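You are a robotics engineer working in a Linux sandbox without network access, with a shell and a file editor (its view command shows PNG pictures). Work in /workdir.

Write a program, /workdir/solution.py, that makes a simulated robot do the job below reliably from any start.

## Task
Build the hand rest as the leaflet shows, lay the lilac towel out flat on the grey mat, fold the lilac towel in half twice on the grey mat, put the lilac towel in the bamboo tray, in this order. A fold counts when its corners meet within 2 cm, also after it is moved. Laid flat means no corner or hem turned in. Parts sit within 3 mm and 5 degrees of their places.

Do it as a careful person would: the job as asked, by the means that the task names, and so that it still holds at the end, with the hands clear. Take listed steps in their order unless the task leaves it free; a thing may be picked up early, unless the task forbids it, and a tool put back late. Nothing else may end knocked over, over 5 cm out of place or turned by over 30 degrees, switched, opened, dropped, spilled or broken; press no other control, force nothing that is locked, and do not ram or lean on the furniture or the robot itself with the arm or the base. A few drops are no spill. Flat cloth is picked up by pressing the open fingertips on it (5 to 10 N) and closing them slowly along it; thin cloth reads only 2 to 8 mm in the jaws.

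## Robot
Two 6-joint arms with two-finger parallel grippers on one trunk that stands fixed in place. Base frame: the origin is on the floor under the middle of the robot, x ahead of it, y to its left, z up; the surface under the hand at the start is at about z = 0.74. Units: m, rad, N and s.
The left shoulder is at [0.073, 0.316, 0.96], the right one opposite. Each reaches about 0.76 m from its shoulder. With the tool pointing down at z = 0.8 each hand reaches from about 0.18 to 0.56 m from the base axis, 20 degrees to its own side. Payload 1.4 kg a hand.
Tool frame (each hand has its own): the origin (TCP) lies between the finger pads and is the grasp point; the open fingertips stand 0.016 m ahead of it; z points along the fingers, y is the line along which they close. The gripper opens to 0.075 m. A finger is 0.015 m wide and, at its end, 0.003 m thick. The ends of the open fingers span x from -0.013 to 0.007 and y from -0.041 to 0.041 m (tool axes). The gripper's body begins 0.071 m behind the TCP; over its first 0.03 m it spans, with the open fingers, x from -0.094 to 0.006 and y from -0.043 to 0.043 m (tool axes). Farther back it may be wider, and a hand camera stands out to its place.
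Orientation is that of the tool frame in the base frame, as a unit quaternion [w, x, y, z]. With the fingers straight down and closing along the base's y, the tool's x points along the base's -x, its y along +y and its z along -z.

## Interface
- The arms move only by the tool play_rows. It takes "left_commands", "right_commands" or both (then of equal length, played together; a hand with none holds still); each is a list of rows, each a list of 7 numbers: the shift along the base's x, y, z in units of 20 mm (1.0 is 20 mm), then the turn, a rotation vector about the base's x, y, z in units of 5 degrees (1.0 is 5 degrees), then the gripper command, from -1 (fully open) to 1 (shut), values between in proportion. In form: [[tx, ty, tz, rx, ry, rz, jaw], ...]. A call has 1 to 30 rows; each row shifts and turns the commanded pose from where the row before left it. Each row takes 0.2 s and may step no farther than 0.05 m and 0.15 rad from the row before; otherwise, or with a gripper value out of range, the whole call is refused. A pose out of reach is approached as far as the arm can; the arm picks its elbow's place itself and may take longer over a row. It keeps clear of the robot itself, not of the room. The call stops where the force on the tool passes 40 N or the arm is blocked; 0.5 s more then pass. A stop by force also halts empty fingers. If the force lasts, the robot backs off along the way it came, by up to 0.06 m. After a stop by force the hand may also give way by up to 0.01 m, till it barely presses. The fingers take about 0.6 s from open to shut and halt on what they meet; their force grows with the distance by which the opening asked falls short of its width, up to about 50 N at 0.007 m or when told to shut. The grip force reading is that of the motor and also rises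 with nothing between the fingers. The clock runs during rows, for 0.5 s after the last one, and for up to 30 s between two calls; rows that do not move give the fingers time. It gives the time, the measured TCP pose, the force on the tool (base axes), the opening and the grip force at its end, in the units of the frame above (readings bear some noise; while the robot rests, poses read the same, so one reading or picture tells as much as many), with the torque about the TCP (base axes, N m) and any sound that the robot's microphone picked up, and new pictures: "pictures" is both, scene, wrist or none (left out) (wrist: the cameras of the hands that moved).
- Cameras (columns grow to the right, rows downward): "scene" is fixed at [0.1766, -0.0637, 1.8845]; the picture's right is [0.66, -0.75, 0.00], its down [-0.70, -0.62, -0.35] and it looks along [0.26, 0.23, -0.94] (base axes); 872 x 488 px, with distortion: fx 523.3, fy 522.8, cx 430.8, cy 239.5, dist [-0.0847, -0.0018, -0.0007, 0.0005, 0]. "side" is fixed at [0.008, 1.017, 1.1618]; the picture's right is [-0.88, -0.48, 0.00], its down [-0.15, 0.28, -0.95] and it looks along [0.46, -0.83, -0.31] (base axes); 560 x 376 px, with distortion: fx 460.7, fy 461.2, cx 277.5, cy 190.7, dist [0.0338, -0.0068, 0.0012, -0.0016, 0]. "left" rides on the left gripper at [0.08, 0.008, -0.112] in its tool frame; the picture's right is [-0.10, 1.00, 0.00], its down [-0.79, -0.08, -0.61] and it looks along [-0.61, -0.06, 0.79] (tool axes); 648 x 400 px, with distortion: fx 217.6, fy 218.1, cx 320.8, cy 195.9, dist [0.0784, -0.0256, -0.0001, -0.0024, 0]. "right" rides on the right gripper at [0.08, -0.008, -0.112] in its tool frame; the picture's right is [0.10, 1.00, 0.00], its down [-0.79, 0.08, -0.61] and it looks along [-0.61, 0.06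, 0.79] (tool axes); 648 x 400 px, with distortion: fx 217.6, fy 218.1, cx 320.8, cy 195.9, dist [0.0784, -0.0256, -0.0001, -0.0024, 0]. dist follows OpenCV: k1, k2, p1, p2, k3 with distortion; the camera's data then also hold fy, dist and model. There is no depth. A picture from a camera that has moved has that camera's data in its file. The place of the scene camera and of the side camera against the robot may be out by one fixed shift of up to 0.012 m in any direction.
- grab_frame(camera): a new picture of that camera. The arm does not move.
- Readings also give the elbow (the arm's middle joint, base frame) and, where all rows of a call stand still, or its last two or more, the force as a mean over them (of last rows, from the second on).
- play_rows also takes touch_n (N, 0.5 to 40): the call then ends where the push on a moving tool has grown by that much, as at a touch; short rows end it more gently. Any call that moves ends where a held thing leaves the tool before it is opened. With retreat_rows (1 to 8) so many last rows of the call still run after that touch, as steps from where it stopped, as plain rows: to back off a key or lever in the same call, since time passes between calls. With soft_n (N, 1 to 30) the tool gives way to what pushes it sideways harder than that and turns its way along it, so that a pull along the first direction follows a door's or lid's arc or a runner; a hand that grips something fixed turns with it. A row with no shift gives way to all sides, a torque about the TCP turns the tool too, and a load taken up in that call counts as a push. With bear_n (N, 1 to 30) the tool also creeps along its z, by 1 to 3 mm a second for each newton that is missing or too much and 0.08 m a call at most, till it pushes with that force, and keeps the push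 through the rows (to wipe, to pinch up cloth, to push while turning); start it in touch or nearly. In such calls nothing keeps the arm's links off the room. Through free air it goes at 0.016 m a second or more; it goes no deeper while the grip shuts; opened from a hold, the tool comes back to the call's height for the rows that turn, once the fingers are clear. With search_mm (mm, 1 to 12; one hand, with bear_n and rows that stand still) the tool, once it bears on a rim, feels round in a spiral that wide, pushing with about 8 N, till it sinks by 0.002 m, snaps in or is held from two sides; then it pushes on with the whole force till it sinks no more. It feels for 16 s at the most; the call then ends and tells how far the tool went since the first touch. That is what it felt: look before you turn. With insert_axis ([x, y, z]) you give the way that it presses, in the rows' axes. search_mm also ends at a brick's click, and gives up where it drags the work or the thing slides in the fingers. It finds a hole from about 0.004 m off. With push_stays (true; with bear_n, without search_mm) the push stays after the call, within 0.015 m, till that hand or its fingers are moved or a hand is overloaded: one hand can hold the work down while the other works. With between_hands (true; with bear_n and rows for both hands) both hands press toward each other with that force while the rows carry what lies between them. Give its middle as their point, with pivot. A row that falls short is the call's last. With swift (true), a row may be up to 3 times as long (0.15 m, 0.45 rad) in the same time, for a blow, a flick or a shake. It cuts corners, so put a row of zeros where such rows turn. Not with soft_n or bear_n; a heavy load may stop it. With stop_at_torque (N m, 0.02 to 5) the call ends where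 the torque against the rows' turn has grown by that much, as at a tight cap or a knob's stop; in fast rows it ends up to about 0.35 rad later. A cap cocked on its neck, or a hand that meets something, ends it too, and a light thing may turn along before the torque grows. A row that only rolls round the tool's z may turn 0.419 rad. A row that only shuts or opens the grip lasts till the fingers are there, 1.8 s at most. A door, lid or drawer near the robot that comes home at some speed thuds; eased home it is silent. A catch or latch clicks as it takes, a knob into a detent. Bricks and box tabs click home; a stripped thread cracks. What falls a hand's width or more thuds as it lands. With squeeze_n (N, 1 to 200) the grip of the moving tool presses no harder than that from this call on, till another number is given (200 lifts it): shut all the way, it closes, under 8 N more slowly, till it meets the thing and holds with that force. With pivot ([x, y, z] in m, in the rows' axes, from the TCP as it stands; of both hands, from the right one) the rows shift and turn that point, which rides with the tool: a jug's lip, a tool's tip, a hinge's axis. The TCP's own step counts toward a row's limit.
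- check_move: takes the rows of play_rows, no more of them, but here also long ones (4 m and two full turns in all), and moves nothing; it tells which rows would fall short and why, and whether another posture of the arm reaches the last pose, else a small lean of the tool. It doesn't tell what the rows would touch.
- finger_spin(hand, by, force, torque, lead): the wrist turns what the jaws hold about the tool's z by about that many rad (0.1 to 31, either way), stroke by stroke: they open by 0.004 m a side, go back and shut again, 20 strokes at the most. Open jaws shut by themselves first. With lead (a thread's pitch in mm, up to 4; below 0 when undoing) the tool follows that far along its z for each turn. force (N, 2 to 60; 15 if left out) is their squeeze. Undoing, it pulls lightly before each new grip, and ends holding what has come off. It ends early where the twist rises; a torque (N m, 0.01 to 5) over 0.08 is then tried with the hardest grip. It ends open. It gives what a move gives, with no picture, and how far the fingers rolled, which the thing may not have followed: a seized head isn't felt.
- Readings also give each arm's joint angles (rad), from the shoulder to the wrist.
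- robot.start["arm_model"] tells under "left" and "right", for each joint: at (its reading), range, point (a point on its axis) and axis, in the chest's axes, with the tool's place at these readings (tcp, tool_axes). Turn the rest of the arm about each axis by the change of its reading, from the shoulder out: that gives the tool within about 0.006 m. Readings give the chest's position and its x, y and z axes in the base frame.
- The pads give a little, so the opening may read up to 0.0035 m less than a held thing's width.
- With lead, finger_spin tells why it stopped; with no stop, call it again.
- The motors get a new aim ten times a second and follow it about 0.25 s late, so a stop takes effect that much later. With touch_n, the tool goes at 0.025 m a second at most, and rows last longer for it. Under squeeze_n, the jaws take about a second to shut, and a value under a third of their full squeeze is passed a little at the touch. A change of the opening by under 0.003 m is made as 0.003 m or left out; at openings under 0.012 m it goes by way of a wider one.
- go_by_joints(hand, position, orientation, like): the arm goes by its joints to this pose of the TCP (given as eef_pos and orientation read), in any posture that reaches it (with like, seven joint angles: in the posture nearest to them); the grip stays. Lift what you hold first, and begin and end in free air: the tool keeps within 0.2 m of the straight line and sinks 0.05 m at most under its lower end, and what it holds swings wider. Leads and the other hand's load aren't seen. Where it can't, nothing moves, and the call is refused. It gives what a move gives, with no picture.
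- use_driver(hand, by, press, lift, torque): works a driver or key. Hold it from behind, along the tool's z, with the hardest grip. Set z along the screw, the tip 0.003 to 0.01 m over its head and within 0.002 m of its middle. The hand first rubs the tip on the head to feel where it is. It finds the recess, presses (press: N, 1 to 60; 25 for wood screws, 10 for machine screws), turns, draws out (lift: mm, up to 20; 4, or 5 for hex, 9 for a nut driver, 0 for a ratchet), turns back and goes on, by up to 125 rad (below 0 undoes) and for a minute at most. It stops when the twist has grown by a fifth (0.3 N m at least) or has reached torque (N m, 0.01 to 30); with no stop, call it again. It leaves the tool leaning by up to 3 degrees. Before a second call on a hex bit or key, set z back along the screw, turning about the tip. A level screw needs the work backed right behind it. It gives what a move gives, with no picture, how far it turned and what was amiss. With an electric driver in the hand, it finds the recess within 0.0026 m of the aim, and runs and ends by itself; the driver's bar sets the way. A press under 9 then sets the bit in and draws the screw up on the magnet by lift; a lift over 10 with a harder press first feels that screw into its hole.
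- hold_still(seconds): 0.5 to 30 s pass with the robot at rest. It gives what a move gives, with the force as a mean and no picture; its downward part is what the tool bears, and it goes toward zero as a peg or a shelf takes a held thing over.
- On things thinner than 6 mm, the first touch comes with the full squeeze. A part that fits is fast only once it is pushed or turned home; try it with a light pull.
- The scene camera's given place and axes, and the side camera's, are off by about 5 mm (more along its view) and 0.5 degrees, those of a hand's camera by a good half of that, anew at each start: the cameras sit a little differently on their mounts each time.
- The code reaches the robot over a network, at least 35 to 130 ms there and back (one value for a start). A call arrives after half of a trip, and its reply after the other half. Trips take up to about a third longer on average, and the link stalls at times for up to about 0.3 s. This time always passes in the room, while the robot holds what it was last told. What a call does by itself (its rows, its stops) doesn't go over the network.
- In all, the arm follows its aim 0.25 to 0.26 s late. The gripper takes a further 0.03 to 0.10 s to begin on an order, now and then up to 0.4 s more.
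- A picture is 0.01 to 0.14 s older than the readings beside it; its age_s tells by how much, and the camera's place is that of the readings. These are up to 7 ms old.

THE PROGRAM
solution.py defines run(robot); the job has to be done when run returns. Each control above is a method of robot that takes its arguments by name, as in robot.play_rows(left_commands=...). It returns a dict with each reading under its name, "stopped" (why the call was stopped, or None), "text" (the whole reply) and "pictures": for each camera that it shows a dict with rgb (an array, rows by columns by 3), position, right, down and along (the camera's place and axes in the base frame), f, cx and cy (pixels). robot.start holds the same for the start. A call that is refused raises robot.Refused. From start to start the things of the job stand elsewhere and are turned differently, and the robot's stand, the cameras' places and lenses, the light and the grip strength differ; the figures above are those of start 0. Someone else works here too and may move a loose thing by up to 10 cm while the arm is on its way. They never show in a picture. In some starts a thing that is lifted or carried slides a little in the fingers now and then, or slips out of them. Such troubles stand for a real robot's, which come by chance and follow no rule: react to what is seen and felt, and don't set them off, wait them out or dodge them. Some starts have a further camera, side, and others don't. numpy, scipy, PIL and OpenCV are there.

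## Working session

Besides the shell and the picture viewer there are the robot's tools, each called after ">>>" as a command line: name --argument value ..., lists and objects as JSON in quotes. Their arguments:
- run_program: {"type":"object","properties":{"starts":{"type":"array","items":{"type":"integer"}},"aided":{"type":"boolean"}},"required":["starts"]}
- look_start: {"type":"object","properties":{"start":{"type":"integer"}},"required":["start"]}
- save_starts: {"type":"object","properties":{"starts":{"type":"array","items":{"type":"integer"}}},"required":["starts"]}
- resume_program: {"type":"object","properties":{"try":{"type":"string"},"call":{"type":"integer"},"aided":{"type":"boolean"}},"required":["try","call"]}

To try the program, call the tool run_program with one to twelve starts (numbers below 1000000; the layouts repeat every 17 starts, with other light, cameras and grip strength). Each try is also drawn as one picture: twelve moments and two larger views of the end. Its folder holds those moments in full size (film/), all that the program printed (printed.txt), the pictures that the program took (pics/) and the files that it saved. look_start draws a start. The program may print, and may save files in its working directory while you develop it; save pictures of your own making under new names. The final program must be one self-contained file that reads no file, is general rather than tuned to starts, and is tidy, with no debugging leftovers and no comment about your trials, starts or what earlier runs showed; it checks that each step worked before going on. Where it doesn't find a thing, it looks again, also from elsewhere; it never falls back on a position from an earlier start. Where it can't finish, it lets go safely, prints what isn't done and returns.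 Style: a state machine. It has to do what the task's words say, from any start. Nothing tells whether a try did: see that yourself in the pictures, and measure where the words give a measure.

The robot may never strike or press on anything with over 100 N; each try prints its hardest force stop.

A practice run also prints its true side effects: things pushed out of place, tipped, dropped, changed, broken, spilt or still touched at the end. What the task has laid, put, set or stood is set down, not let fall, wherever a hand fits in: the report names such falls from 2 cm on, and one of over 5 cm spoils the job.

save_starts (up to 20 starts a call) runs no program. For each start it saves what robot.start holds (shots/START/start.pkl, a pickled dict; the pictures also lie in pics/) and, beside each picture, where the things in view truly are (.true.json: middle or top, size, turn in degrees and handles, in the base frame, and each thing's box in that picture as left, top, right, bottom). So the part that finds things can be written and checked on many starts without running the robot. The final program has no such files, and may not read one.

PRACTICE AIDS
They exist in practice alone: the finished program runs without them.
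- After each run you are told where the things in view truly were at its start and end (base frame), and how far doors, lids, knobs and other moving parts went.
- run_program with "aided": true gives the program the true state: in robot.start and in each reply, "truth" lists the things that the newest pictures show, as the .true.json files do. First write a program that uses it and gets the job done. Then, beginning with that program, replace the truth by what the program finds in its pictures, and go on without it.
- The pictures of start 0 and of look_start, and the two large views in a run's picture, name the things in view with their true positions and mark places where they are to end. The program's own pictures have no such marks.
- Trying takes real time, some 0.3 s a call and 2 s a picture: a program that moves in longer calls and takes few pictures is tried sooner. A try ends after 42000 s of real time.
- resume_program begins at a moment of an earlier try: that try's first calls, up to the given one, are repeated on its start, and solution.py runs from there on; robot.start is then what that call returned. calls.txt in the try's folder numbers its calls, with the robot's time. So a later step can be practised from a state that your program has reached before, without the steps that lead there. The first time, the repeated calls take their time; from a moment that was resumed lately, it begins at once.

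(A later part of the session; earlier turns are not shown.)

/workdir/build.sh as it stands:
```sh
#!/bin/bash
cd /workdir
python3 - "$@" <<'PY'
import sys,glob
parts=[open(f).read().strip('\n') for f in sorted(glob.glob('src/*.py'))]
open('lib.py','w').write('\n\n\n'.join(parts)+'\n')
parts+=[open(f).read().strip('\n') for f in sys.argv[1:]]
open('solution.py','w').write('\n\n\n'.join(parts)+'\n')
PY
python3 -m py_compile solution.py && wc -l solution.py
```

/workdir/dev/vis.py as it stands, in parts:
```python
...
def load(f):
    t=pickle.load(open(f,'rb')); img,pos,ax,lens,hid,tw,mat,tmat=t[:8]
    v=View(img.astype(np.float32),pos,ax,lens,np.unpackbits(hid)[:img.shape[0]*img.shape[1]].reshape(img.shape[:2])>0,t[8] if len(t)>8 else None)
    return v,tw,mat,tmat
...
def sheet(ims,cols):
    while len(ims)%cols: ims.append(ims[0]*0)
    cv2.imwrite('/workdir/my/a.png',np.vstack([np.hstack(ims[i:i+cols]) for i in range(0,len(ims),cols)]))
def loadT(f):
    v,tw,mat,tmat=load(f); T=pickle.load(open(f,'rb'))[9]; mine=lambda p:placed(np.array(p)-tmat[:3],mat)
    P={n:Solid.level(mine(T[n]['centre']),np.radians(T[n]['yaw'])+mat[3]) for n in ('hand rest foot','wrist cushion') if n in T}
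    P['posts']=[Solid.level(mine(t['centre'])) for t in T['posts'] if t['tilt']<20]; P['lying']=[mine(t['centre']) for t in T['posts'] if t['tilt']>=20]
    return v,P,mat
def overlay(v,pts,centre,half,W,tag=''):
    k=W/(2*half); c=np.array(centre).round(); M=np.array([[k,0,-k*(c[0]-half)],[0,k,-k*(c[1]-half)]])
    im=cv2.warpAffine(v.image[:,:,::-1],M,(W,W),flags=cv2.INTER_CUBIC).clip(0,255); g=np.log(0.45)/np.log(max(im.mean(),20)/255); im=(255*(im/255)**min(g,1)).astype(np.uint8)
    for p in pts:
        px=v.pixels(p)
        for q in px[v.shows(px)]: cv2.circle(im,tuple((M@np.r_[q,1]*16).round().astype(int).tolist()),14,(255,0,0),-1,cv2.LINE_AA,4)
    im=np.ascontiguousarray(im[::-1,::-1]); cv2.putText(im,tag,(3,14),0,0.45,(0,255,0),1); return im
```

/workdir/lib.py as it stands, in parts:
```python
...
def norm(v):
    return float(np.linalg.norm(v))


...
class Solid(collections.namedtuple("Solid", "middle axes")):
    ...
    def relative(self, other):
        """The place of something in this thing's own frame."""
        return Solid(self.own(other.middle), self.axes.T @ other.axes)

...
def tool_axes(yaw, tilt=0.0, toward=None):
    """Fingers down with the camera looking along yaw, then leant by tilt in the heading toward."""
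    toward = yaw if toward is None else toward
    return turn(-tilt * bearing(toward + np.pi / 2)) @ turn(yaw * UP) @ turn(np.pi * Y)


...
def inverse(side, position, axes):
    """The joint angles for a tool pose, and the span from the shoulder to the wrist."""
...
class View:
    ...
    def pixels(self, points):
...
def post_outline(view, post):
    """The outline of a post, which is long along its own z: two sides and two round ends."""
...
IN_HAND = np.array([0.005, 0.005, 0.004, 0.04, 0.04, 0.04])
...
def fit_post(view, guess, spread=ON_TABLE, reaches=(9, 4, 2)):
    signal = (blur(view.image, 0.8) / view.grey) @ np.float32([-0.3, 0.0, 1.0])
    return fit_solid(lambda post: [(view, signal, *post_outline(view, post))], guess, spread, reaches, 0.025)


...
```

```bash
cd /workdir && cat src/60_towel.py; cat dev/t.py dev/e4.py dev/e5.py; ls runs | tail -20; for k in 7 3 12; do echo == $k; cat runs/024_start$k/printed.txt | cut -c1-260 | head -60; done
```

```text
# ---------------------------------------------------------------------------------------------
# Handling the towel
# ---------------------------------------------------------------------------------------------

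Pinch = collections.namedtuple("Pinch", "hand point inward width yaw tilt")

PINCH_DEPTHS = (0.024, 0.030, 0.036)
PRESS = 7.0


def tip_pose(point, axes):
    """The tool pose that has the fingertips at the point."""
    return point - TIP * axes[:, 2], axes


def holds_cloth(hand):
    return hand.opening == 0.0 and hand.width > 0.001


def plan_pinch(hand, corner, depth=PINCH_DEPTHS[0], others=(), near_yaw=None):
    """The best way to stand one finger so deep inside the corner and the other just outside; None if none."""
    point, width = at_height(corner.tip + depth * corner.inward, MAT_Z), depth + 0.008
    radial, best = azimuth(hand.side, point), (np.inf, None)
    for yaw in radial + np.arange(-1.9, 1.91, 0.05):
        askew = wrap(yaw - heading(corner.inward) - np.pi / 2, np.pi)
        if abs(askew) > 0.6 or (near_yaw is not None and abs(wrap(yaw - near_yaw)) > 0.9):
            continue
        inward = turn(askew * UP) @ corner.inward
        middle = point - inward * width / 2
        tilt = hand.least_tilt([middle + TIP * UP, middle + 0.065 * UP], yaw, most=0.65, toward=yaw)
        if tilt is not None:
            camera = middle - 0.11 * bearing(yaw)
            cost = tilt + 1.5 * abs(askew) + 0.05 * abs(yaw - radial)
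            cost += sum(5 * max(0.0, 0.22 - norm((camera - other)[:2])) for other in others)
            best = min(best, (cost, Pinch(hand, point, inward, width, yaw, tilt)), key=lambda b: b[0])
    return best[1]


def pinch_up(rig, pinches, thick=0.002):
    """Presses the inner fingertip on cloth this thick and slides the outer one slowly up to it along the table."""
    def pose(pinch, opening, height=0.0):
        lean = turn(np.arcsin(min(0.55, thick / (opening + 0.003))) * np.cross(pinch.inward, UP))
        return tip_pose(pinch.point + height * UP - lean @ pinch.inward * opening / 2,
                        lean @ tool_axes(pinch.yaw, pinch.tilt))

    for pinch in pinches:
        pinch.hand.opening = pinch.width
    if rig.follow({p.hand.side: [pose(p, p.width, 0.045), pose(p, p.width, 0.018 + 2 * thick)] for p in pinches}):
        raise Trouble("a hand did not get down to the towel")
    for pinch in pinches:
        pinch.hand.move(*pose(pinch, pinch.width, -0.012), touch_n=4)
    rig.play({p.hand.side: [row_for(0 * X, 0 * X, p.width)] * 2 for p in pinches}, bear_n=PRESS)
    rows, least = {}, 0.005 + 0.6 * thick
    for pinch in pinches:
        openings = least + (pinch.width - least) * np.linspace(1, 0, 11) ** 1.4
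        poses = [pinch.hand.read_for(*pose(pinch, opening)) for opening in openings]
        rows[pinch.hand.side] = [row_for(after[0] - before[0], turn_between(before[1], after[1]), opening)
                                 for before, after, opening in zip(poses, poses[1:], openings[1:])]
        pinch.hand.opening = 0.0
    rig.play(rows, bear_n=PRESS)
    rig.play({p.hand.side: [row_for(0 * X, 0 * X, 0.0)] * 2 for p in pinches})


def let_go(rig, outward, sweep=0.018):
    """Opens the outer fingers and draws the hands up and away along their outward directions."""
    rows = {}
    for hand, away in outward.items():
        rows[hand.side] = [row_for(0.004 * away, 0 * X, w) for w in (0.012, 0.02, 0.028)]
        hand.opening = 0.028
    rig.play(rows)
    points = {}
    for hand, away in outward.items():
        points[hand] = hand.fingertips + [sweep * away + rise * UP for rise in (0.004, 0.04, 0.09)]
    carry(rig, points, {hand: tool_yaw(hand.axes) for hand in outward}, speed=0.12)


def close_look(hand, corner):
    """The corner as the hand's own camera sees it from above, or None if it isn't there."""
    outline = Outline.find(hand.look(), Chart.around(corner.tip, 0.075, 0.001))
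    found = [c for c in (outline.corners(0.035) if outline else [])
             if norm(c.tip - corner.tip) < 0.03 and c.inward @ corner.inward > 0.5]
    return max(found, key=lambda c: c.score * np.exp(-norm(c.tip - corner.tip) / 0.02), default=None)


def take_corners(rig, corners):
    """Pinches each hand's corner by its tip, a little deeper each time that it misses; gives the pinches."""
    corners, pinches = dict(corners), {}

    def plan(hand, depth):
        others = [corner.tip for other, corner in corners.items() if other is not hand]
        pinches[hand] = plan_pinch(hand, corners[hand], depth, others, pinches[hand].yaw if hand in pinches else None)
        if pinches[hand] is None:
            raise Trouble("a corner of the towel is out of reach")
        hand.opening = pinches[hand].width
        return pinches[hand]

    for depth in PINCH_DEPTHS:
        free = [hand for hand in corners if not holds_cloth(hand)]
        routes = {}
        for pinch in [plan(hand, depth) for hand in free]:
            routes[pinch.hand.side] = pinch.hand.swing(*pinch.hand.route([pinch.point + 0.1 * UP], pinch.yaw)[0])
        if rig.follow(routes):
            raise Trouble("the hands cannot stand over the towel's corners")
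        for hand in free:
            corners[hand] = close_look(hand, corners[hand])
            if corners[hand] is None:
                raise Trouble("a corner of the towel is not where it was")
        pinch_up(rig, [plan(hand, depth) for hand in free])
        rig.follow({hand.side: [(hand.position + 0.015 * UP, hand.axes)] for hand in free}, speed=0.05)
        rig.note("pinched")
        if all(holds_cloth(hand) for hand in corners):
            return [pinches[hand] for hand in corners]
    raise Trouble("a corner of the towel would not be pinched")


def carry(rig, points, yaws, speed=0.15):
    """Moves the fingertips of each hand through its points, with the tool's yaws given there."""
    routes = {}
    for hand in points:
        poses = hand.route(np.asarray(points[hand]) + TIP * UP, yaws[hand])
        routes[hand.side] = [tip_pose(point - TIP * UP, axes) for point, axes in poses]
    return rig.follow(routes, speed=speed)


def within_roll(hand, points, yaws):
    """The yaws, kept to what the wrist can do at these points."""
    radial = np.array([azimuth(hand.side, point) for point in points])
    return np.clip(yaws, radial - 1.8, radial + 1.8)


def drag_corner(rig, hand, corner, goal):
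    """Pulls a corner of the towel across the table, so that the rest trails behind it and opens."""
    pinch, = take_corners(rig, {hand: corner})
    start = hand.fingertips
    steps = np.linspace(0, 1, 9)[:, None]
    points = np.vstack([start + steps * (goal - start) + (0.03 + 0.04 * np.sin(np.pi * steps)) * UP, goal + 0.006 * UP])
    swing = wrap(heading(start - goal) - heading(pinch.inward))
    yaws = within_roll(hand, points, pinch.yaw + swing * np.minimum(1, np.linspace(0, 2, len(points))))
    carry(rig, {hand: points}, {hand: yaws})
    let_go(rig, {hand: turn((yaws[-1] - pinch.yaw) * UP) @ -pinch.inward})


def hem_yaws(pinch, hem, goal_hem, goal_inward):
    """The yaw that has the pinched corner lying untwisted when its hem and inside point the new ways."""
    tab = bearing(pinch.yaw) * np.sign(bearing(pinch.yaw) @ hem)
    goal_tab = np.cross(UP, goal_inward) * np.sign(np.cross(UP, goal_inward) @ goal_hem)
    return (pinch.yaw + wrap(heading(goal_hem) - heading(hem))
            + wrap(heading(goal_tab) - heading(goal_hem)) - wrap(heading(tab) - heading(hem)))


def hang_and_lay(rig, corners, middle):
    """Lifts the towel by two corners till it hangs free, and lays it down toward the robot round the middle."""
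    pinches = take_corners(rig, corners)
    left, right = rig.left.fingertips, rig.right.fingertips
    start = np.r_[(left + right) / 2 + 0.04 * UP, heading(left - right), norm(left - right)]
    span, near = TOWEL - 0.028, middle[0] - TOWEL / 2 + 0.014
    top = np.array([near + TOWEL + 0.06, middle[1], MAT_Z + TOWEL + 0.025, np.pi / 2, span])
    low = np.array([near + 0.03, middle[1], MAT_Z + 0.03, np.pi / 2, span])
    rise = start + np.linspace(0, 1, 8)[:, None] * (top - start)
    rise[:, 2] = start[2] + (top[2] - start[2]) * np.sin(np.linspace(0, np.pi / 2, 8))
    way = np.vstack([rise, np.linspace(top, low, 9)[1:], low - [0.03, 0, 0.025, 0, 0]])
    points, yaws, outward = {}, {}, {}
    for pinch in pinches:
        hand, sign = pinch.hand, SIGN[pinch.hand.side]
        points[hand] = np.array([step[:3] + sign * step[4] / 2 * bearing(step[3]) for step in way])
        outward[hand] = unit(sign * Y - X)
        last = hem_yaws(pinch, sign * unit(right - left), -sign * Y, -outward[hand])
        hanging = last + sign * np.pi / 4
        yaws[hand] = np.r_[np.linspace(pinch.yaw, hanging, 8), np.linspace(hanging, last, 9)]
        yaws[hand] = within_roll(hand, points[hand], sign * np.minimum(sign * yaws[hand], max(0.7, sign * pinch.yaw)))
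    carry(rig, {h: points[h][:8] for h in points}, {h: yaws[h][:8] for h in points}, speed=0.18)
    rig.note("hang")
    carry(rig, {h: points[h][8:] for h in points}, {h: yaws[h][8:] for h in points})
    rig.note("laid")
    let_go(rig, outward)


def fold_over(rig, pinches, targets, rise=0.11, short=0.014):
    """Carries each pinched corner in an arch onto its target."""
    steps = np.linspace(0, 1, 12)
    points, yaws, outward = {}, {}, {}
    for pinch in pinches:
        hand, target = pinch.hand, targets[pinch.hand]
        start, end = hand.fingertips, at_height(target.tip + 0.014 * target.inward, MAT_Z + 0.012)
        end -= short * unit(at_height(end - start, 0.0))
        points[hand] = (start + (0.5 - 0.5 * np.cos(np.pi * steps[:, None])) * (end - start)
                        + rise * np.sin(np.pi * steps[:, None]) * UP)[1:]
        hem = np.cross(UP, unit(end - start))
        hem *= np.sign(hem @ pinch.inward + 1e-9)
        yaws[hand] = within_roll(hand, points[hand], np.linspace(pinch.yaw, hem_yaws(pinch, hem, hem, target.inward), 11))
        outward[hand] = -target.inward
    carry(rig, points, yaws, speed=0.12)
    rig.note("folded")
    let_go(rig, outward)
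def four(o):
    cs=sorted(o.corners(),key=lambda c:-c.score)[:4]
    return {k:max(cs,key=lambda c:(c.tip-o.middle)@v) for k,v in dict(fl=X+Y,fr=X-Y,nl=Y-X,nr=-X-Y).items()}
def gaps(d):
    c=d.corners(); print('   flat gaps',[[int(1000*norm((a-b)[:2])) for b in c[i+1:]] for i,a in enumerate(c[:3])])
def top(d,o,tag):
    rig=d.rig; h=rig.right; p=o.middle+[0.03,0.0,0.13]; h.opening=OPEN; rig.follow({'right':h.swing(*h.route([p],azimuth('right',p))[0])}); d.snap(tag,'right'); rig.park()
def fold1(d,skew=0.0):
    rig=d.rig; c=four(d.survey('flat'))
    fold_over(rig,take_corners(rig,{rig.left:c['fl'],rig.right:c['fr']}),{h:c[k]._replace(tip=c[k].tip-skew*Y) for h,k in ((rig.left,'nl'),(rig.right,'nr'))})
    o=d.survey('f1'); gaps(d); print('CALL',d.spy.n); return o
def fold2_one(d,o,frac=0.5,rise=0.09,depth=0.03,lean=0.005,high=0.025,sweep=0.018,short=0.025):
    rig=d.rig; c=four(o); h=rig.left
    a=c['nl'].tip+frac*(c['fl'].tip-c['nl'].tip); b=c['nr'].tip+frac*(c['fr'].tip-c['nr'].tip); u=unit(b-a)
    p=plan_pinch(h,Corner(a,u,0,0,0),depth); h.opening=p.width
    rig.follow({'left':h.swing(*h.route([p.point+0.1*UP],p.yaw)[0])}); pinch_up(rig,[p],lean); rig.note('pinch2')
    start=h.fingertips; end=at_height(b-short*u,MAT_Z+high); st=np.linspace(0,1,12)[:,None]
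    pts=(start+(0.5-0.5*np.cos(np.pi*st))*(end-start)+rise*np.sin(np.pi*st)*UP)[1:]
    h.shift(0.02*UP); carry(rig,{h:pts[1:6]},{h:p.yaw},0.12); d.snap('mid','left'); carry(rig,{h:pts[6:]},{h:p.yaw},0.12); rig.note('f2'); let_go(rig,{h:u},sweep)
    o=d.survey('f2'); gaps(d); print('CALL',d.spy.n); top(d,o,'f2')
def best_pair(d,o):
    cs=[c for c in o.corners() if c.score>0.15]; best=(0,None)
    for a,b in itertools.permutations(cs,2):
        L=o.between(a,b)
        if not(0.2<L<0.33) or norm(a.tip-b.tip)<0.16: continue
        l,r=(a,b) if a.tip[1]>b.tip[1] else (b,a)
        sc=a.score*b.score/(1+((L-TOWEL)/0.04)**2)
        if sc>best[0] and all(plan_pinch(h,c.tip+0.02*c.inward,c.inward) for h,c in ((d.rig.left,l),(d.rig.right,r))): best=(sc,{d.rig.left:l,d.rig.right:r})
    print('pair',round(best[0],2),[(c.tip[:2].round(3),round(c.score,2)) for c in (best[1] or {}).values()])
    return best[1]
def run(robot):
    d=Dev(robot,park=False); rig=d.rig; h=rig.right
    o=d.survey('0'); c=max(o.corners(),key=lambda c:c.score)
    goal=d.mat[:3]+[-0.01,0.09,0]
    while h.least_tilt(goal+0.05*UP,azimuth('right',goal),most=0.55) is None: goal+=[-0.003,-0.006,0]
    drag_corner(rig,h,c,goal)
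    middle=d.mat[:3]+[-0.035,np.clip(-d.mat[1],-0.025,0.025),0]
    for k in range(2):
        o=d.survey('d')
        if o.area>0.97*TOWEL**2: return
        hang_and_lay(rig,best_pair(d,o),middle)
    d.survey('end')
def run(robot):
    d=Dev(robot,park=False); rig=d.rig; v=variant(); print('variant',v); o=d.survey('f1')
    if v==0: fold2_one(d,o,depth=0.03,high=0.02,sweep=0.01,short=0.035)
    if v==1: fold2_one(d,o,depth=0.021,high=0.02,sweep=0.01,short=0.028)
009_start4
009_start7
009_start9
010_start7
011_start7
012_start7
013_start7
014_start7
015_start7
016_start7
017_start7
018_start7
019_start7
020_start7
021_start7
022_start7
023_start7
024_start12
024_start3
024_start7
== 7
CALL 3 [False, False, False] [np.True_, np.True_, np.True_]
     [('st foot', [0.443, 0.247, 0.749], -165.0, 0), ('cushion', [0.509, 0.427, 0.76], 13.0, 0)] [([0.282, 0.334, 0.772], 0), ([0.312, 0.422, 0.772], 0), ([0.301, 0.253, 0.772], 0)]
[5] foot <455.0 245.9 746.8 | 0.1 0.1 14.4> 0.7937 plan(from <452.1 246.4 749.1 | 0.0 0.0 14.5> to <470.4 304.1 749.0 | 0.0 0.0 0.0> lift 0.012 cost 0.00 w 0.053)
[12 t=20.1 real=20] took   l p=[489 257 749] w=51.9 f=[-1  0  1]
     [('st foot', [0.443, 0.247, 0.749], -165.0, 0), ('cushion', [0.509, 0.427, 0.76], 13.0, 0)] [([0.282, 0.334, 0.772], 0), ([0.312, 0.422, 0.772], 0), ([0.301, 0.253, 0.772], 0)]
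[15 t=23.3 real=24] carried   l p=[508 305 770] w=51.2 f=[-2 -1 -5]
     [('st foot', [0.462, 0.303, 0.767], -179.0, 4), ('cushion', [0.509, 0.427, 0.76], 13.0, 0)] [([0.282, 0.334, 0.772], 0), ([0.312, 0.422, 0.772], 0), ([0.301, 0.253, 0.772], 0)]
CALL 24 [False, False, False] [np.True_, np.True_, np.True_]
     [('st foot', [0.458, 0.305, 0.749], -180.0, 0), ('cushion', [0.509, 0.427, 0.76], 13.0, 0)] [([0.282, 0.334, 0.772], 0), ([0.312, 0.422, 0.772], 0), ([0.301, 0.253, 0.772], 0)]
[26] post <313.2 253.8 772.5 | 0.0 0.0 -10.6> 0 plan(from <311.4 253.1 772.5 | 0.0 0.0 -10.6> to <538.4 304.5 780.4 | 0.0 0.0 0.5> lift 0.035 cost 0.00 w 0.021)
[30 t=47.6 real=51] took   l p=[310 255 776] w=21.2 f=[0 0 1]
     [('st foot', [0.458, 0.305, 0.749], -180.0, 0), ('cushion', [0.509, 0.427, 0.76], 13.0, 0)] [([0.282, 0.334, 0.772], 0), ([0.312, 0.422, 0.772], 0), ([0.301, 0.253, 0.773], 0)]
[34] over <470.7 306.2 749.3 | 0.0 -0.1 0.1> 1 <-4.9 1.6 4.0 | 1.3 2.8 0.0> 0.9062
[40] pressed 0.01634 [-1.2  0.6 15.2]
[42] over <470.9 305.2 748.6 | 0.0 -0.0 -0.1> 1 <5.4 -1.1 -3.3 | -1.4 -3.9 0.0> 0.8276
< truncated lines 277-287 >
... -1.9 -1.2 0.0> 0.5476
[83] pressed 0.01214 [-0.8  0.1 11.7]
[85] over <463.4 305.2 748.4 | 0.0 -0.1 -0.2> 0.7976 <-5.1 0.6 2.6 | -0.1 3.1 0.0> 0.5682
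[88] pressed 0.01373 [-0.9  0.4 11.9]
TROUBLE the post would not go into its hole
[89 t=120.9 real=152]    l p=[484 302 791] w=20.8 f=[-1  0  6]
CALL 93 [False, False, True] [np.True_, np.True_]
     [('st foot', [0.459, 0.305, 0.749], -180.0, 0), ('cushion', [0.509, 0.427, 0.76], 13.0, 0)] [([0.475, 0.303, 0.791], 0), ([0.312, 0.422, 0.772], 0), ([0.529, 0.305, 0.78], 0)]
TROUBLE the post is not where it was
[96 t=133.6 real=167]    l p=[481 301 831] w=45.8 f=[0 0 1]
CALL 100 [False, False, True] [np.True_, np.True_]
     [('st foot', [0.459, 0.305, 0.749], -180.0, 0), ('cushion', [0.509, 0.427, 0.76], 13.0, 0)] [([0.475, 0.303, 0.791], 0), ([0.312, 0.422, 0.772], 0), ([0.529, 0.305, 0.78], 0)]
[102] post <492.6 303.9 772.7 | 0.0 0.0 0.1> 0 plan(from <485.4 301.1 772.5 | 0.0 0.0 0.1> to <398.0 304.7 780.0 | 0.0 0.0 0.8> lift 0.035 cost 0.00 w 0.021)
[109 t=153.7 real=186] took   l p=[490 304 779] w=21.0 f=[-1  0  0]
     [('st foot', [0.459, 0.305, 0.749], -180.0, 0), ('cushion', [0.509, 0.427, 0.76], 13.0, 0)] [([0.476, 0.303, 0.791], 0), ([0.312, 0.422, 0.772], 0), ([0.529, 0.305, 0.78], 0)]
[113] over <472.7 306.1 747.9 | 0.1 -0.1 -0.1> 0.75 <-5.9 0.3 -0.2 | 2.8 1.1 -0.0> 0.8108
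[119] pressed -0.005809 [ -2.8   0.6 -19.6]
CALL 123 [True, False, True] [np.True_]
     [('st foot', [0.459, 0.305, 0.749], -180.0, 0), ('cushion', [0.509, 0.427, 0.76], 13.0, 0)] [([0.389, 0.304, 0.78], 0), ([0.312, 0.422, 0.772], 0), ([0.529, 0.305, 0.78], 0)]
[125] post <325.7 424.8 772.7 | 0.0 0.0 25.2> 0 plan(from <323.4 424.1 772.5 | 0.0 0.0 25.2> to <468.4 304.7 780.2 | 0.0 0.0 0.7> lift 0.035 cost 0.00 w 0.021)
[129 t=181.7 real=218] took   l p=[322 424 776] w=21.2 f=[0 0 0]
     [('st foot', [0.459, 0.305, 0.749], -180.0, 0), ('cushion', [0.509, 0.427, 0.76], 13.0, 0)] [([0.389, 0.304, 0.78], 0), ([0.313, 0.422, 0.773], 1), ([0.529, 0.305, 0.78], 0)]
[133] over <469.6 306.6 748.5 | 0.0 -0.2 -0.0> 0.8602 <-7.7 1.6 6.9 | 1.6 4.4 0.0> 0.6765
[139] pressed 0.01656 [-5.6  0.1 16.1]
[141] over <470.9 305.3 748.5 | 0.0 -0.2 -0.2> 0.8837 <-2.9 0.1 2.4 | -1.1 2.1 -0.0> 0.6061
[147] pressed 0.0178 [ 0.5  0.4 17.4]
[149] over <468.3 304.9 748.4 | 0.0 -0.2 -0.2> 0.7529 <-5.4 1.3 -1.0 | -1.2 1.3 -0.0> 0.5556
[155] pressed 0.01701 [-4.5  1.3 16.6]
[157] over <468.2 304.8 748.6 | 0.0 -0.2 -0.2> 0.759 <-2.7 0.0 -4.9 | -0.7 -1.6 -0.0> 0.5476
[162] pressed 0.01295 [-1.   0.4 11.7]
TROUBLE the post would not go into its hole
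[163 t=219.3 real=277]    l p=[483 303 792] w=21.0 f=[0 0 6]
CALL 167 [True, False, True] [np.True_]
     [('st foot', [0.459, 0.305, 0.749], -180.0, 0), ('cushion', [0.509, 0.427, 0.76], 13.0, 0)] [([0.389, 0.304, 0.78], 0), ([0.473, 0.303, 0.791], 0), ([0.529, 0.305, 0.78], 0)]
TROUBLE the post is not where it was
== 3
CALL 3 [False, False, False] [np.True_, np.True_, np.True_]
     [('st foot', [0.641, 0.435, 0.749], 78.0, 0), ('cushion', [0.494, 0.513, 0.76], 64.0, 0)] [([0.383, 0.397, 0.772], 0), ([0.342, 0.414, 0.772], 0), ([0.388, 0.564, 0.772], 0)]
[5] cushion <494.6 526.4 758.3 | 0.0 0.1 63.3> 0.9038 plan(from <494.8 525.7 760.1 | 0.0 0.1 63.4> to <468.0 266.4 760.0 | 0.0 0.0 30.0> lift 0.012 cost 0.00 w 0.053)
TROUBLE the fingers met something over the cushion
[11 t=17.7 real=18]    l p=[485 508 748] w=75.0 f=[-1 -1  1]
CALL 15 [False, False, False] [np.True_, np.True_, np.True_]
     [('st foot', [0.641, 0.435, 0.749], 78.0, 0), ('cushion', [0.494, 0.513, 0.76], 64.0, 0)] [([0.383, 0.397, 0.772], 0), ([0.342, 0.414, 0.772], 0), ([0.388, 0.564, 0.772], 0)]
[17] cushion <495.1 525.3 758.3 | 0.0 0.1 63.2> 0.9231 plan(from <494.8 525.7 760.1 | 0.0 0.1 63.3> to <468.0 266.4 760.0 | 0.0 0.0 30.0> lift 0.012 cost 0.00 w 0.053)
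[21 t=33.3 real=35] took   l p=[486 506 742] w=50.9 f=[-1  0  0]
     [('st foot', [0.641, 0.435, 0.749], 78.0, 0), ('cushion', [0.495, 0.513, 0.76], 64.0, 0)] [([0.383, 0.397, 0.772], 0), ([0.342, 0.414, 0.772], 0), ([0.388, 0.564, 0.772], 0)]
CALL 31 [False, False, False] [np.True_, np.True_, np.True_]
     [('st foot', [0.641, 0.435, 0.749], 78.0, 0), ('cushion', [0.469, 0.254, 0.761], 30.0, 0)] [([0.383, 0.397, 0.772], 0), ([0.342, 0.414, 0.772], 0), ([0.388, 0.564, 0.772], 0)]
[33] foot <643.3 448.8 746.6 | 0.2 0.2 78.7> 0.6534 plan(from <642.0 446.9 748.9 | 0.0 -0.0 78.3> to <438.0 506.4 749.0 | 0.0 0.0 180.0> lift 0.09 cost 0.45 w 0.053)
[40 t=62.9 real=71] took   l p=[638 415 755] w=46.5 f=[0 0 2]
     [('st foot', [0.641, 0.436, 0.749], 78.0, 0), ('cushion', [0.469, 0.254, 0.761], 30.0, 0)] [([0.383, 0.397, 0.772], 0), ([0.342, 0.414, 0.772], 0), ([0.388, 0.564, 0.772], 0)]
[43 t=68.8 real=80] carried   l p=[483 504 854] w=46.4 f=[-2  0 -4]
     [('st foot', [0.448, 0.486, 0.847], 179.0, 2), ('cushion', [0.469, 0.254, 0.761], 30.0, 0)] [([0.383, 0.397, 0.772], 0), ([0.342, 0.414, 0.772], 0), ([0.388, 0.564, 0.772], 0)]
CALL 52 [False, False, False] [np.True_, np.True_, np.True_]
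     [('st foot', [0.438, 0.49, 0.749], 179.0, 0), ('cushion', [0.469, 0.254, 0.761], 30.0, 0)] [([0.383, 0.397, 0.772], 0), ([0.342, 0.414, 0.772], 0), ([0.388, 0.564, 0.772], 0)]
[54] post <386.3 578.1 772.2 | 0.0 0.0 39.8> 0 plan(from <390.0 575.4 772.5 | 0.0 0.0 39.8> to <509.4 500.0 779.9 | 0.0 0.0 114.0> lift 0.035 cost 0.00 w 0.021)
[59 t=91.4 real=105] took   l p=[385 578 776] w=21.1 f=[1 0 1]
     [('st foot', [0.438, 0.49, 0.749], 179.0, 0), ('cushion', [0.469, 0.254, 0.761], 30.0, 0)] [([0.383, 0.397, 0.772], 0), ([0.342, 0.414, 0.772], 0), ([0.387, 0.564, 0.773], 0)]
[63] over <439.7 505.6 746.8 | 0.2 -0.1 -179.0> 0.5429 <-8.0 1.8 6.1 | -1.7 4.3 -0.0> 0.8571
[69] pressed 0.01817 [ 0.3 -2.5 17.5]
[71] over <438.7 506.8 745.9 | 0.1 -0.1 -179.3> 0.5517 <-9.5 1.6 7.8 | 2.3 4.6 -0.0> 0.6757
[77] pressed -0.006791 [-2.3  0.  -6. ]
CALL 81 [False, False, False] [np.True_, np.True_, np.True_]
     [('st foot', [0.438, 0.49, 0.749], 179.0, 0), ('cushion', [0.469, 0.254, 0.761], 30.0, 0)] [([0.383, 0.397, 0.772], 0), ([0.342, 0.414, 0.772], 0), ([0.508, 0.508, 0.791], 0)]
[83] post <506.0 526.6 772.6 | 0.0 0.0 134.8> 0 plan(from <516.0 530.4 772.5 | 0.0 0.0 134.8> to <369.5 502.4 779.9 | 0.0 0.0 33.2> lift 0.035 cost 0.09 w 0.021)
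TROUBLE the fingers met something over the post
[87 t=131.8 real=159]    l p=[508 524 782] w=46.2 f=[1 0 1]
CALL 91 [False, False, False] [np.True_, np.True_, np.True_]
     [('st foot', [0.438, 0.49, 0.749], 179.0, 0), ('cushion', [0.469, 0.254, 0.761], 30.0, 0)] [([0.383, 0.397, 0.772], 0), ([0.342, 0.414, 0.772], 0), ([0.508, 0.508, 0.791], 0)]
TROUBLE the post is not where it was
[94 t=144.4 real=172]    l p=[517 527 828] w=45.2 f=[-3 -2  0]
CALL 98 [False, False, False] [np.True_, np.True_, np.True_]
     [('st foot', [0.438, 0.49, 0.749], 179.0, 0), ('cushion', [0.469, 0.254, 0.761], 30.0, 0)] [([0.383, 0.397, 0.772], 0), ([0.342, 0.414, 0.772], 0), ([0.508, 0.508, 0.791], 0)]
[100] post <505.9 526.6 772.6 | 0.0 0.0 134.8> 0 plan(from <516.0 530.4 772.5 | 0.0 0.0 134.8> to <369.4 502.4 779.9 | 0.0 0.0 33.2> lift 0.035 cost 0.09 w 0.021)
[107 t=166.0 real=193] took   l p=[507 524 778] w=20.7 f=[0 0 1]
     [('st foot', [0.438, 0.49, 0.749], 179.0, 0), ('cushion', [0.469, 0.254, 0.761], 30.0, 0)] [([0.383, 0.397, 0.772], 0), ([0.342, 0.414, 0.772], 0), ([0.508, 0.508, 0.791], 0)]
[111] over <442.2 502.0 748.6 | -0.1 -0.0 178.7> 0.7363 <-2.3 -0.5 1.9 | 1.5 -0.5 0.0> 0.4688
[116] pressed -0.005295 [ -1.6  -0.  -19.1]
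CALL 120 [False, False, True] [np.True_, np.True_]
     [('st foot', [0.438, 0.49, 0.749], 179.0, 0), ('cushion', [0.469, 0.254, 0.761], 30.0, 0)] [([0.383, 0.397, 0.772], 0), ([0.342, 0.414, 0.772], 0), ([0.368, 0.49, 0.78], 0)]
[122] post <380.9 409.3 772.1 | 0.0 0.0 0.8> 0 plan(from <384.0 410.4 772.5 | 0.0 0.0 0.8> to <509.5 500.1 780.0 | 0.0 0.0 -66.0> lift 0.035 cost 0.02 w 0.021)
[126 t=194.7 real=225] took   l p=[378 409 776] w=21.3 f=[0 0 0]
     [('st foot', [0.438, 0.49, 0.749], 179.0, 0), ('cushion', [0.469, 0.254, 0.761], 30.0, 0)] [([0.384, 0.396, 0.773], 1), ([0.342, 0.414, 0.772], 0), ([0.368, 0.49, 0.78], 0)]
[130] over <439.6 501.6 746.4 | -0.0 -0.0 177.5> 0.3812 <-0.3 -0.4 0.0 | 0.9 1.7 -0.0> 0.7879
TROUBLE the post and its hole cannot be made out
[131 t=200.8 real=237]    l p=[508 503 808] w=21.3 f=[-2  0 -1]
CALL 135 [True, False, True] [np.True_]
     [('st foot', [0.438, 0.49, 0.749], 179.0, 0), ('cushion', [0.469, 0.254, 0.761], 30.0, 0)] [([0.499, 0.511, 0.769], 90), ([0.342, 0.414, 0.772], 0), ([0.368, 0.49, 0.78], 0)]
[137] post <339.1 426.7 772.0 | 0.0 0.0 24.3> 0 plan(from <345.0 428.4 772.5 | 0.0 0.0 24.3> to <439.5 501.0 780.0 | 0.0 0.0 27.9> lift 0.035 cost 0.00 w 0.021)
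[144 t=220.8 real=257] took   l p=[337 425 778] w=20.9 f=[0 0 0]
     [('st foot', [0.438, 0.49, 0.749], 179.0, 0), ('cushion', [0.469, 0.254, 0.761], 30.0, 0)] [([0.499, 0.511, 0.769], 90), ([0.342, 0.414, 0.773], 1), ([0.368, 0.49, 0.78], 0)]
[148] over <438.7 504.6 746.8 | -0.1 0.0 179.1> 0.8476 <-9.1 1.8 9.0 | 2.6 5.0 -0.0> 0.7429
[154] pressed -0.007669 [-0.9 -1.3 -7.5]
== 12
CALL 3 [False, False, False] [np.True_, np.True_, np.True_]
     [('st foot', [0.419, 0.344, 0.749], 5.0, 0), ('cushion', [0.409, 0.523, 0.76], 23.0, 0)] [([0.406, 0.256, 0.772], 0), ([0.286, 0.349, 0.772], 0), ([0.505, 0.264, 0.772], 0)]
[5] foot <405.9 354.1 748.9 | 0.0 -0.0 5.2> 0.284 plan(from <410.0 348.3 748.9 | 0.0 -0.0 5.3> to <440.1 419.2 749.0 | 0.0 0.0 15.0> lift 0.012 cost 0.00 w 0.053)
TROUBLE the foot is not where it was
[6 t=11.7 real=13]    l p=[445 354 785] w=66.9 f=[1 0 1]
CALL 10 [False, False, False] [np.True_, np.True_, np.True_]
     [('st foot', [0.468, 0.372, 0.749], 5.0, 0), ('cushion', [0.409, 0.523, 0.76], 23.0, 0)] [([0.406, 0.256, 0.772], 0), ([0.286, 0.349, 0.772], 0), ([0.505, 0.264, 0.772], 0)]
[12] foot <462.4 377.5 748.7 | 0.0 0.2 4.5> 0.717 plan(from <459.2 377.2 748.7 | 0.0 0.0 5.2> to <470.1 419.2 749.0 | 0.0 0.0 15.0> lift 0.012 cost 0.00 w 0.053)
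[16 t=30.5 real=32] took   l p=[497 383 750] w=52.8 f=[-2  0  3]
     [('st foot', [0.468, 0.372, 0.749], 4.0, 0), ('cushion', [0.409, 0.523, 0.76], 23.0, 0)] [([0.406, 0.256, 0.772], 0), ([0.286, 0.349, 0.772], 0), ([0.505, 0.264, 0.772], 0)]
[19 t=33.6 real=37] carried   l p=[504 430 769] w=52.8 f=[-2 -1 -5]
     [('st foot', [0.479, 0.412, 0.766], 14.0, 1), ('cushion', [0.409, 0.523, 0.76], 23.0, 0)] [([0.406, 0.256, 0.772], 0), ([0.286, 0.349, 0.772], 0), ([0.505, 0.264, 0.772], 0)]
CALL 27 [False, False, False] [np.True_, np.True_, np.True_]
     [('st foot', [0.477, 0.414, 0.749], 15.0, 0), ('cushion', [0.409, 0.523, 0.76], 23.0, 0)] [([0.406, 0.256, 0.772], 0), ([0.286, 0.349, 0.772], 0), ([0.505, 0.264, 0.772], 0)]
[29] post <498.8 269.2 773.0 | 0.0 0.0 -4.0> 0 plan(from <497.1 269.2 772.5 | 0.0 0.0 -4.0> to <535.0 437.0 779.8 | 0.0 0.0 -73.9> lift 0.035 cost 0.00 w 0.021)
[36 t=60.8 real=66] took   l p=[497 270 779] w=21.3 f=[-1  0  0]
     [('st foot', [0.477, 0.414, 0.749], 15.0, 0), ('cushion', [0.409, 0.523, 0.76], 23.0, 0)] [([0.406, 0.256, 0.772], 0), ([0.286, 0.349, 0.772], 0), ([0.507, 0.263, 0.774], 0)]
[40] over <469.0 418.3 749.0 | 0.0 0.1 13.3> 0.6014 <-8.7 2.2 9.7 | 2.0 7.7 0.0> 0.8889
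[46] pressed 0.01926 [-1.5  3.6 18.7]
[48] over <469.6 416.5 749.9 | -0.0 0.3 14.6> 0.8851 <-8.2 -0.0 6.8 | 0.2 4.1 0.0> 0.7027
[54] pressed 0.007901 [0.4 0.1 7.6]
[56] over <469.5 416.7 750.9 | 0.0 0.4 14.8> 0.8993 <-7.6 2.9 7.1 | 1.8 3.1 -0.0> 0.6389
[60] pressed 0.01418 [ 0.  -0.2 13.5]
[62] over <468.4 418.1 750.6 | 0.1 0.6 15.0> 0.8512 <5.7 -1.7 -5.2 | 0.7 -2.5 -0.0> 0.2571
TROUBLE the post and its hole cannot be made out
[63 t=91.3 real=114]    l p=[539 409 788] w=20.9 f=[-2 -1 -1]
   !! 65 ['left hand out of reach, approached as far as the arm can: row 2 (row 2: joint 4 at its end (1 is at the shoulder); short by 0.008 m and 0.0 rad)']
CALL 67 [False, False, False] [np.True_, np.True_, np.True_]
     [('st foot', [0.477, 0.414, 0.749], 15.0, 0), ('cushion', [0.409, 0.523, 0.76], 23.0, 0)] [([0.406, 0.256, 0.772], 0), ([0.286, 0.349, 0.772], 0), ([0.547, 0.402, 0.791], 0)]
TROUBLE the post is not where it was
[70 t=104.8 real=128]    l p=[546 406 831] w=46.0 f=[-4 -1 -1]
   !! 72 ['left hand out of reach, approached as far as the arm can: row 2 (row 2: joint 4 at its end (1 is at the shoulder); short by 0.011 m and 0.0 rad)']
CALL 74 [False, False, False] [np.True_, np.True_, np.True_]
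     [('st foot', [0.477, 0.414, 0.749], 15.0, 0), ('cushion', [0.409, 0.523, 0.76], 23.0, 0)] [([0.406, 0.256, 0.772], 0), ([0.286, 0.349, 0.772], 0), ([0.547, 0.402, 0.791], 0)]
TROUBLE the post is not where it was
[77 t=117.0 real=140]    l p=[548 409 828] w=45.2 f=[0 0 0]
   !! 79 ['left hand out of reach, approached as far as the arm can: row 2 (row 2: joint 4 at its end (1 is at the shoulder); short by 0.018 m and 0.0 rad)']
CALL 81 [False, False, False] [np.True_, np.True_, np.True_]
     [('st foot', [0.477, 0.414, 0.749], 15.0, 0), ('cushion', [0.409, 0.523, 0.76], 23.0, 0)] [([0.406, 0.256, 0.772], 0), ([0.286, 0.349, 0.772], 0), ([0.547, 0.402, 0.791], 0)]
TROUBLE the post is not where it was
[84 t=128.8 real=153]    l p=[549 409 827] w=47.1 f=[1 1 0]
   !! 86 ['left hand out of reach, approached as far as the arm can: row 2 (row 2: joint 4 at its end (1 is at the shoulder); short by 0.017 m and 0.0 rad)']
CALL 88 [False, False, False] [np.True_, np.True_, np.True_]
     [('st foot', [0.477, 0.414, 0.749], 15.0, 0), ('cushion', [0.409, 0.523, 0.76], 23.0, 0)] [([0.406, 0.256, 0.772], 0), ([0.286, 0.349, 0.772], 0), ([0.547, 0.402, 0.791], 0)]
TROUBLE the post is not where it was
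[91 t=140.6 real=165]    l p=[548 406 830] w=46.4 f=[-4  0  1]
   !! 93 ['left hand out of reach, approached as far as the arm can: row 2 (row 2: joint 4 at its end (1 is at the shoulder); short by 0.017 m and 0.0 rad)']
CALL 95 [False, False, False] [np.True_, np.True_, np.True_]
     [('st foot', [0.477, 0.414, 0.749], 15.0, 0), ('cushion', [0.409, 0.523, 0.76], 23.0, 0)] [([0.406, 0.256, 0.772], 0), ([0.286, 0.349, 0.772], 0), ([0.547, 0.402, 0.791], 0)]
TROUBLE the post is not where it was
[98 t=152.6 real=179]    l p=[551 406 825] w=46.4 f=[-3 -1  0]
   !! 100 ['left hand out of reach, approached as far as the arm can: row 2 (row 2: joint 4 at its end (1 is at the shoulder); short by 0.017 m and 0.0 rad)']
CALL 102 [False, False, False] [np.True_, np.True_, np.True_]
     [('st foot', [0.477, 0.414, 0.749], 15.0, 0), ('cushion', [0.409, 0.523, 0.76], 23.0, 0)] [([0.406, 0.256, 0.772], 0), ([0.286, 0.349, 0.772], 0), ([0.547, 0.402, 0.791], 0)]
TROUBLE the post is not where it was
[105 t=164.9 real=192]    l p=[548 409 830] w=45.2 f=[-3 -1 -1]
   !! 107 ['left hand out of reach, approached as far as the arm can: row 2 (row 2: joint 4 at its end (1 is at the shoulder); short by 0.017 m and 0.0 rad)']
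```

```bash
cd /workdir && ./build.sh >/dev/null; ls runs/024_start7 | head -40; ls runs/024_start7/pics | head -40; grep -n "grab_frame" runs/024_start7/calls.txt | head -20
```

```text
calls.txt
film
film.png
pics
printed.txt
s01_b_scene.pkl
s01_b_scene.png
s02_took_left.pkl
s02_took_left.png
s03_carried_left.pkl
s03_carried_left.png
s04_b_scene.pkl
s04_b_scene.png
s05_took_left.pkl
s05_took_left.png
s06_b_scene.pkl
s06_b_scene.png
s07_took_left.pkl
s07_took_left.png
s08_trouble_left.pkl
s08_trouble_left.png
s09_b_scene.pkl
s09_b_scene.png
s10_trouble_left.pkl
s10_trouble_left.png
s11_b_scene.pkl
s11_b_scene.png
s12_took_left.pkl
s12_took_left.png
s13_b_scene.pkl
s13_b_scene.png
s14_took_left.pkl
s14_took_left.png
s15_trouble_left.pkl
s15_trouble_left.png
s16_b_scene.pkl
s16_b_scene.png
s17_trouble_left.pkl
s17_trouble_left.png
s18_b_scene.pkl
000_left.json
000_left.png
000_right.json
000_right.png
000_scene.json
000_scene.png
000_side.json
000_side.png
004_scene.json
004_scene.png
007_left.json
007_left.png
015_left.json
015_left.png
018_left.json
018_left.png
030_scene.json
030_scene.png
033_left.json
033_left.png
038_left.json
038_left.png
042_left.json
042_left.png
052_left.json
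052_left.png
065_scene.json
065_scene.png
067_left.json
067_left.png
073_left.json
073_left.png
078_left.json
078_left.png
088_left.json
088_left.png
097_left.json
097_left.png
104_left.json
104_left.png
3:3 5.4 s grab_frame
5:5 13.1 s grab_frame
12:12 20.3 s grab_frame
15:15 23.4 s grab_frame
24:24 37.0 s grab_frame
26:26 42.7 s grab_frame
30:30 47.8 s grab_frame
34:34 52.2 s grab_frame
42:42 60.9 s grab_frame
52:52 76.5 s grab_frame
54:54 81.2 s grab_frame
59:59 87.3 s grab_frame
63:63 91.8 s grab_frame
71:71 100.5 s grab_frame
79:79 109.3 s grab_frame
85:85 116.3 s grab_frame
89:89 121.0 s grab_frame
93:93 128.3 s grab_frame
95:95 133.7 s grab_frame
96:96 134.0 s grab_frame
```

```bash
cd /workdir && cat > dev/t_hp.py <<'EOF'
from vis import *
ims=[]
for f in ['runs/024_start7/s05_took_left.pkl','runs/024_start7/s08_trouble_left.pkl','runs/024_start12/s06_took_left.pkl']:
    if not os.path.exists(f): print('no',f); continue
    v,P,mat=loadT(f)
    p=min(P['posts'],key=lambda p:norm(p.middle-v.position))
    q,sh=fit_post(v,p,IN_HAND)
    print(f,(p.relative(q).middle*1000).round(1),sh)
    ims.append(overlay(v,[post_outline(v,p)[0]],v.pixels(p.middle),70,440,'truth'))
    ims.append(overlay(v,[post_outline(v,q)[0]],v.pixels(p.middle),70,440,'fit'))
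sheet(ims,2)
EOF
cd dev && ls ../runs/024_start12/*took*pkl && cd .. && PYTHONPATH=dev python3 dev/t_hp.py
```

```text
../runs/024_start12/s04_took_left.pkl
../runs/024_start12/s07_took_left.pklTraceback (most recent call last):
  File "/workdir/dev/t_hp.py", line 1, in <module>
    from vis import *
  File "/workdir/dev/vis.py", line 2, in <module>
    from lib import *
  File "/workdir/lib.py", line 7, in <module>
    import cv2
ModuleNotFoundError: No module named 'cv2'
```

```bash
cd /workdir && echo $PYTHONPATH; sed -i 's/s06_took_left/s07_took_left/' dev/t_hp.py; python3 dev/t_hp.py
```

```text
runs/024_start7/s05_took_left.pkl [ 3.   1.4 -1.4] 0.9354838709677419
runs/024_start7/s08_trouble_left.pkl [ 1.2  1.1 -1.3] 0.78125
runs/024_start12/s07_took_left.pkl [ 1.5 -3.3  0.3] 0.6
```

View /workdir/my/a.png

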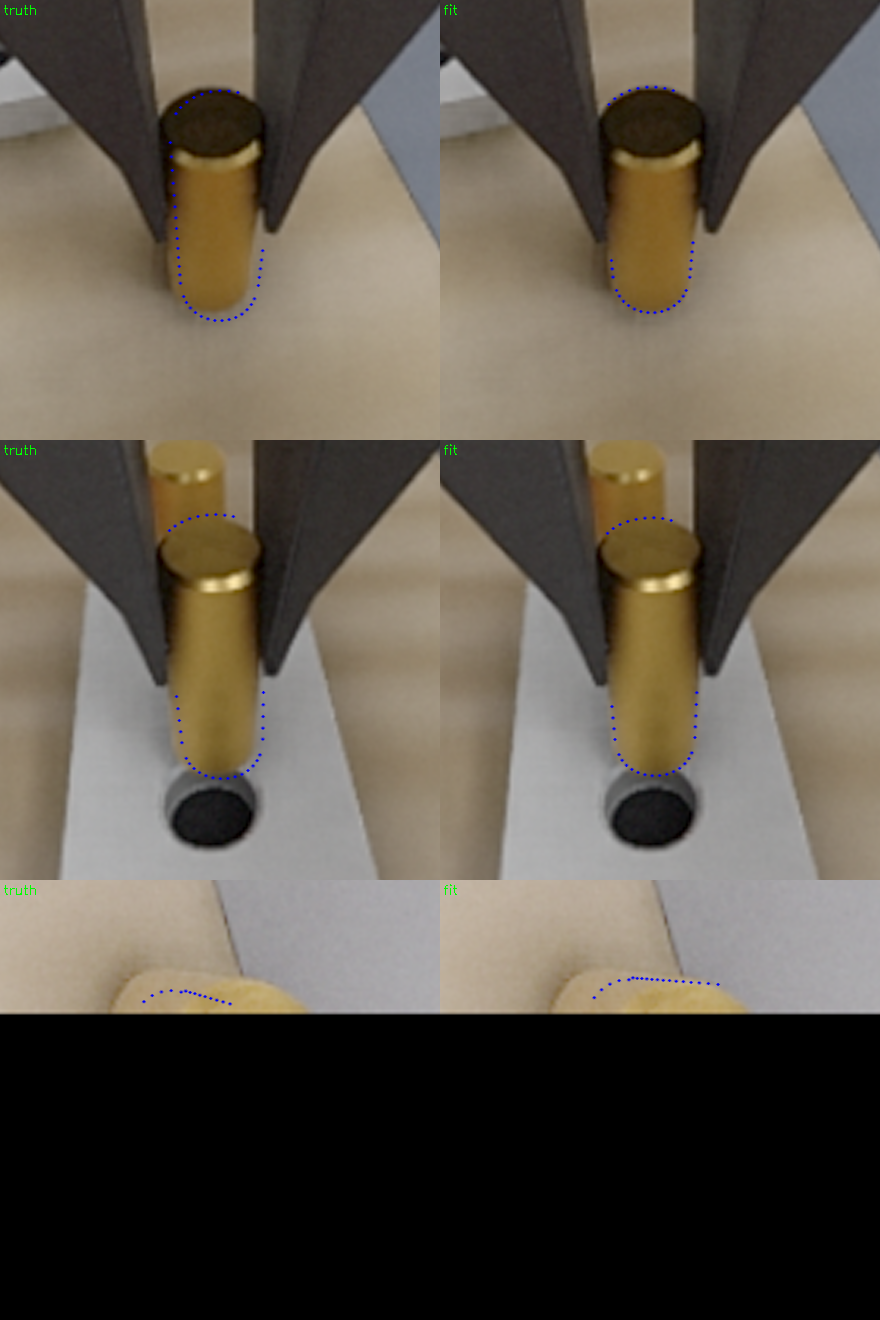

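```bash
cd /workdir && grep -n -A14 -E "^--- (63|64|65) " runs/024_start12/texts.txt | grep -E "^[0-9]+.(---|left_eef|left_joint|left hand)" | cut -c1-220; python3 - <<'EOF'
from lib import *
np.set_printoptions(precision=2,suppress=True)
print(inverse('left',np.array([0.13,0.58,0.98]),tool_axes(1.3)))
for z in (0.79,0.85,0.9,0.95,1.0):
  print(z,[ (r,inverse('left',np.array([0.06+r,0.3,z]),tool_axes(0))[0][1:4]) for r in (0.25,0.35,0.45,0.48)])
EOF
python3 -c "
import pickle;s=pickle.load(open('/workdir/shots/12/start.pkl','rb'));print([j['range'] for j in s['arm_model']['left']['joints']] if 'joints' in s['arm_model']['left'] else s['arm_model']['left'])"
```

```text
1059:--- 63 grab_frame {'camera': 'left'}
1061:--- 64 play_rows {'left_commands': 3}
1063-left_eef_pos: [0.5432, 0.4072, 0.7991]
1070-left_joint angles: [-0.216, 1.168, 0.0, 0.721, 1.314, 1.319, -1.471]
1084:--- 65 play_rows {'left_commands': 2}
1086-left_eef_pos: [0.5526, 0.4081, 0.8507]
1092-left_joint angles: [-0.213, 1.192, 0.0, 0.464, 1.51, 1.319, -1.47]
1094-left hand out of reach, approached as far as the arm can: row 2 (row 2: joint 4 at its end (1 is at the shoulder); short by 0.008 m and 0.0 rad)
(array([1.32, 0.23, 1.57, 1.34, 0.  , 0.02]), np.float64(0.40694326406167525))
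0.79 [(0.25, array([0.36, 2.22, 0.56])), (0.35, array([0.66, 1.72, 0.75])), (0.45, array([1.05, 1.  , 1.09])), (0.48, array([1.27, 0.58, 1.3 ]))]
0.85 [(0.25, array([0.22, 2.13, 0.8 ])), (0.35, array([0.56, 1.63, 0.95])), (0.45, array([1.  , 0.86, 1.28])), (0.48, array([1.32, 0.24, 1.58]))]
0.9 [(0.25, array([0.13, 2.  , 1.  ])), (0.35, array([0.5 , 1.51, 1.13])), (0.45, array([1.02, 0.61, 1.5 ])), (0.48, array([1.23, 0.24, 1.67]))]
0.95 [(0.25, array([0.09, 1.85, 1.2 ])), (0.35, array([0.48, 1.35, 1.32])), (0.45, array([1.12, 0.24, 1.78])), (0.48, array([1.14, 0.24, 1.76]))]
1.0 [(0.25, array([0.09, 1.66, 1.4 ])), (0.35, array([0.5 , 1.12, 1.52])), (0.45, array([1.04, 0.24, 1.86])), (0.48, array([1.06, 0.24, 1.84]))]
{'at': [0.45518, 0.12915, 0.0, 1.57062, 1.43763, 1.57394, 0.44995], 'range': [[-2.58309, 3.01942], [-1.53589, 2.05949], [0.0, 0.0], [0.03491, 3.05433], [-1.53589, 1.53589], [0.03491, 3.10669], [-2.05949, 2.05949]], 'point': [[0.06, 0.3, -0.0409], [0.078, 0.2912, 0.0], [0.078, 0.2912, 0.0], [0.1085, 0.2762, 0.2618], [0.3336, 0.166, 0.2898], [0.3694, 0.1485, 0.216], [0.3341, 0.1659, 0.1805]], 'axis': [[0.0, 0.0, -1.0], [0.4397, 0.8981, 0.0], [0.0, 0.0, 0.0], [0.4397, 0.8981, 0.0], [0.4397, 0.8981, 0.0], [0.8981, -0.4397, 0.0043], [-0.0052, -0.0009, 1.0]], 'slides': [False, False, False, False, False, False, False], 'tcp': [0.2908, 0.1663, 0.0493], 'tool_axes': [[-1.0, 0.0053, -0.0052], [0.0052, 1.0, 0.001], [0.0052, 0.0009, -1.0]]}
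```

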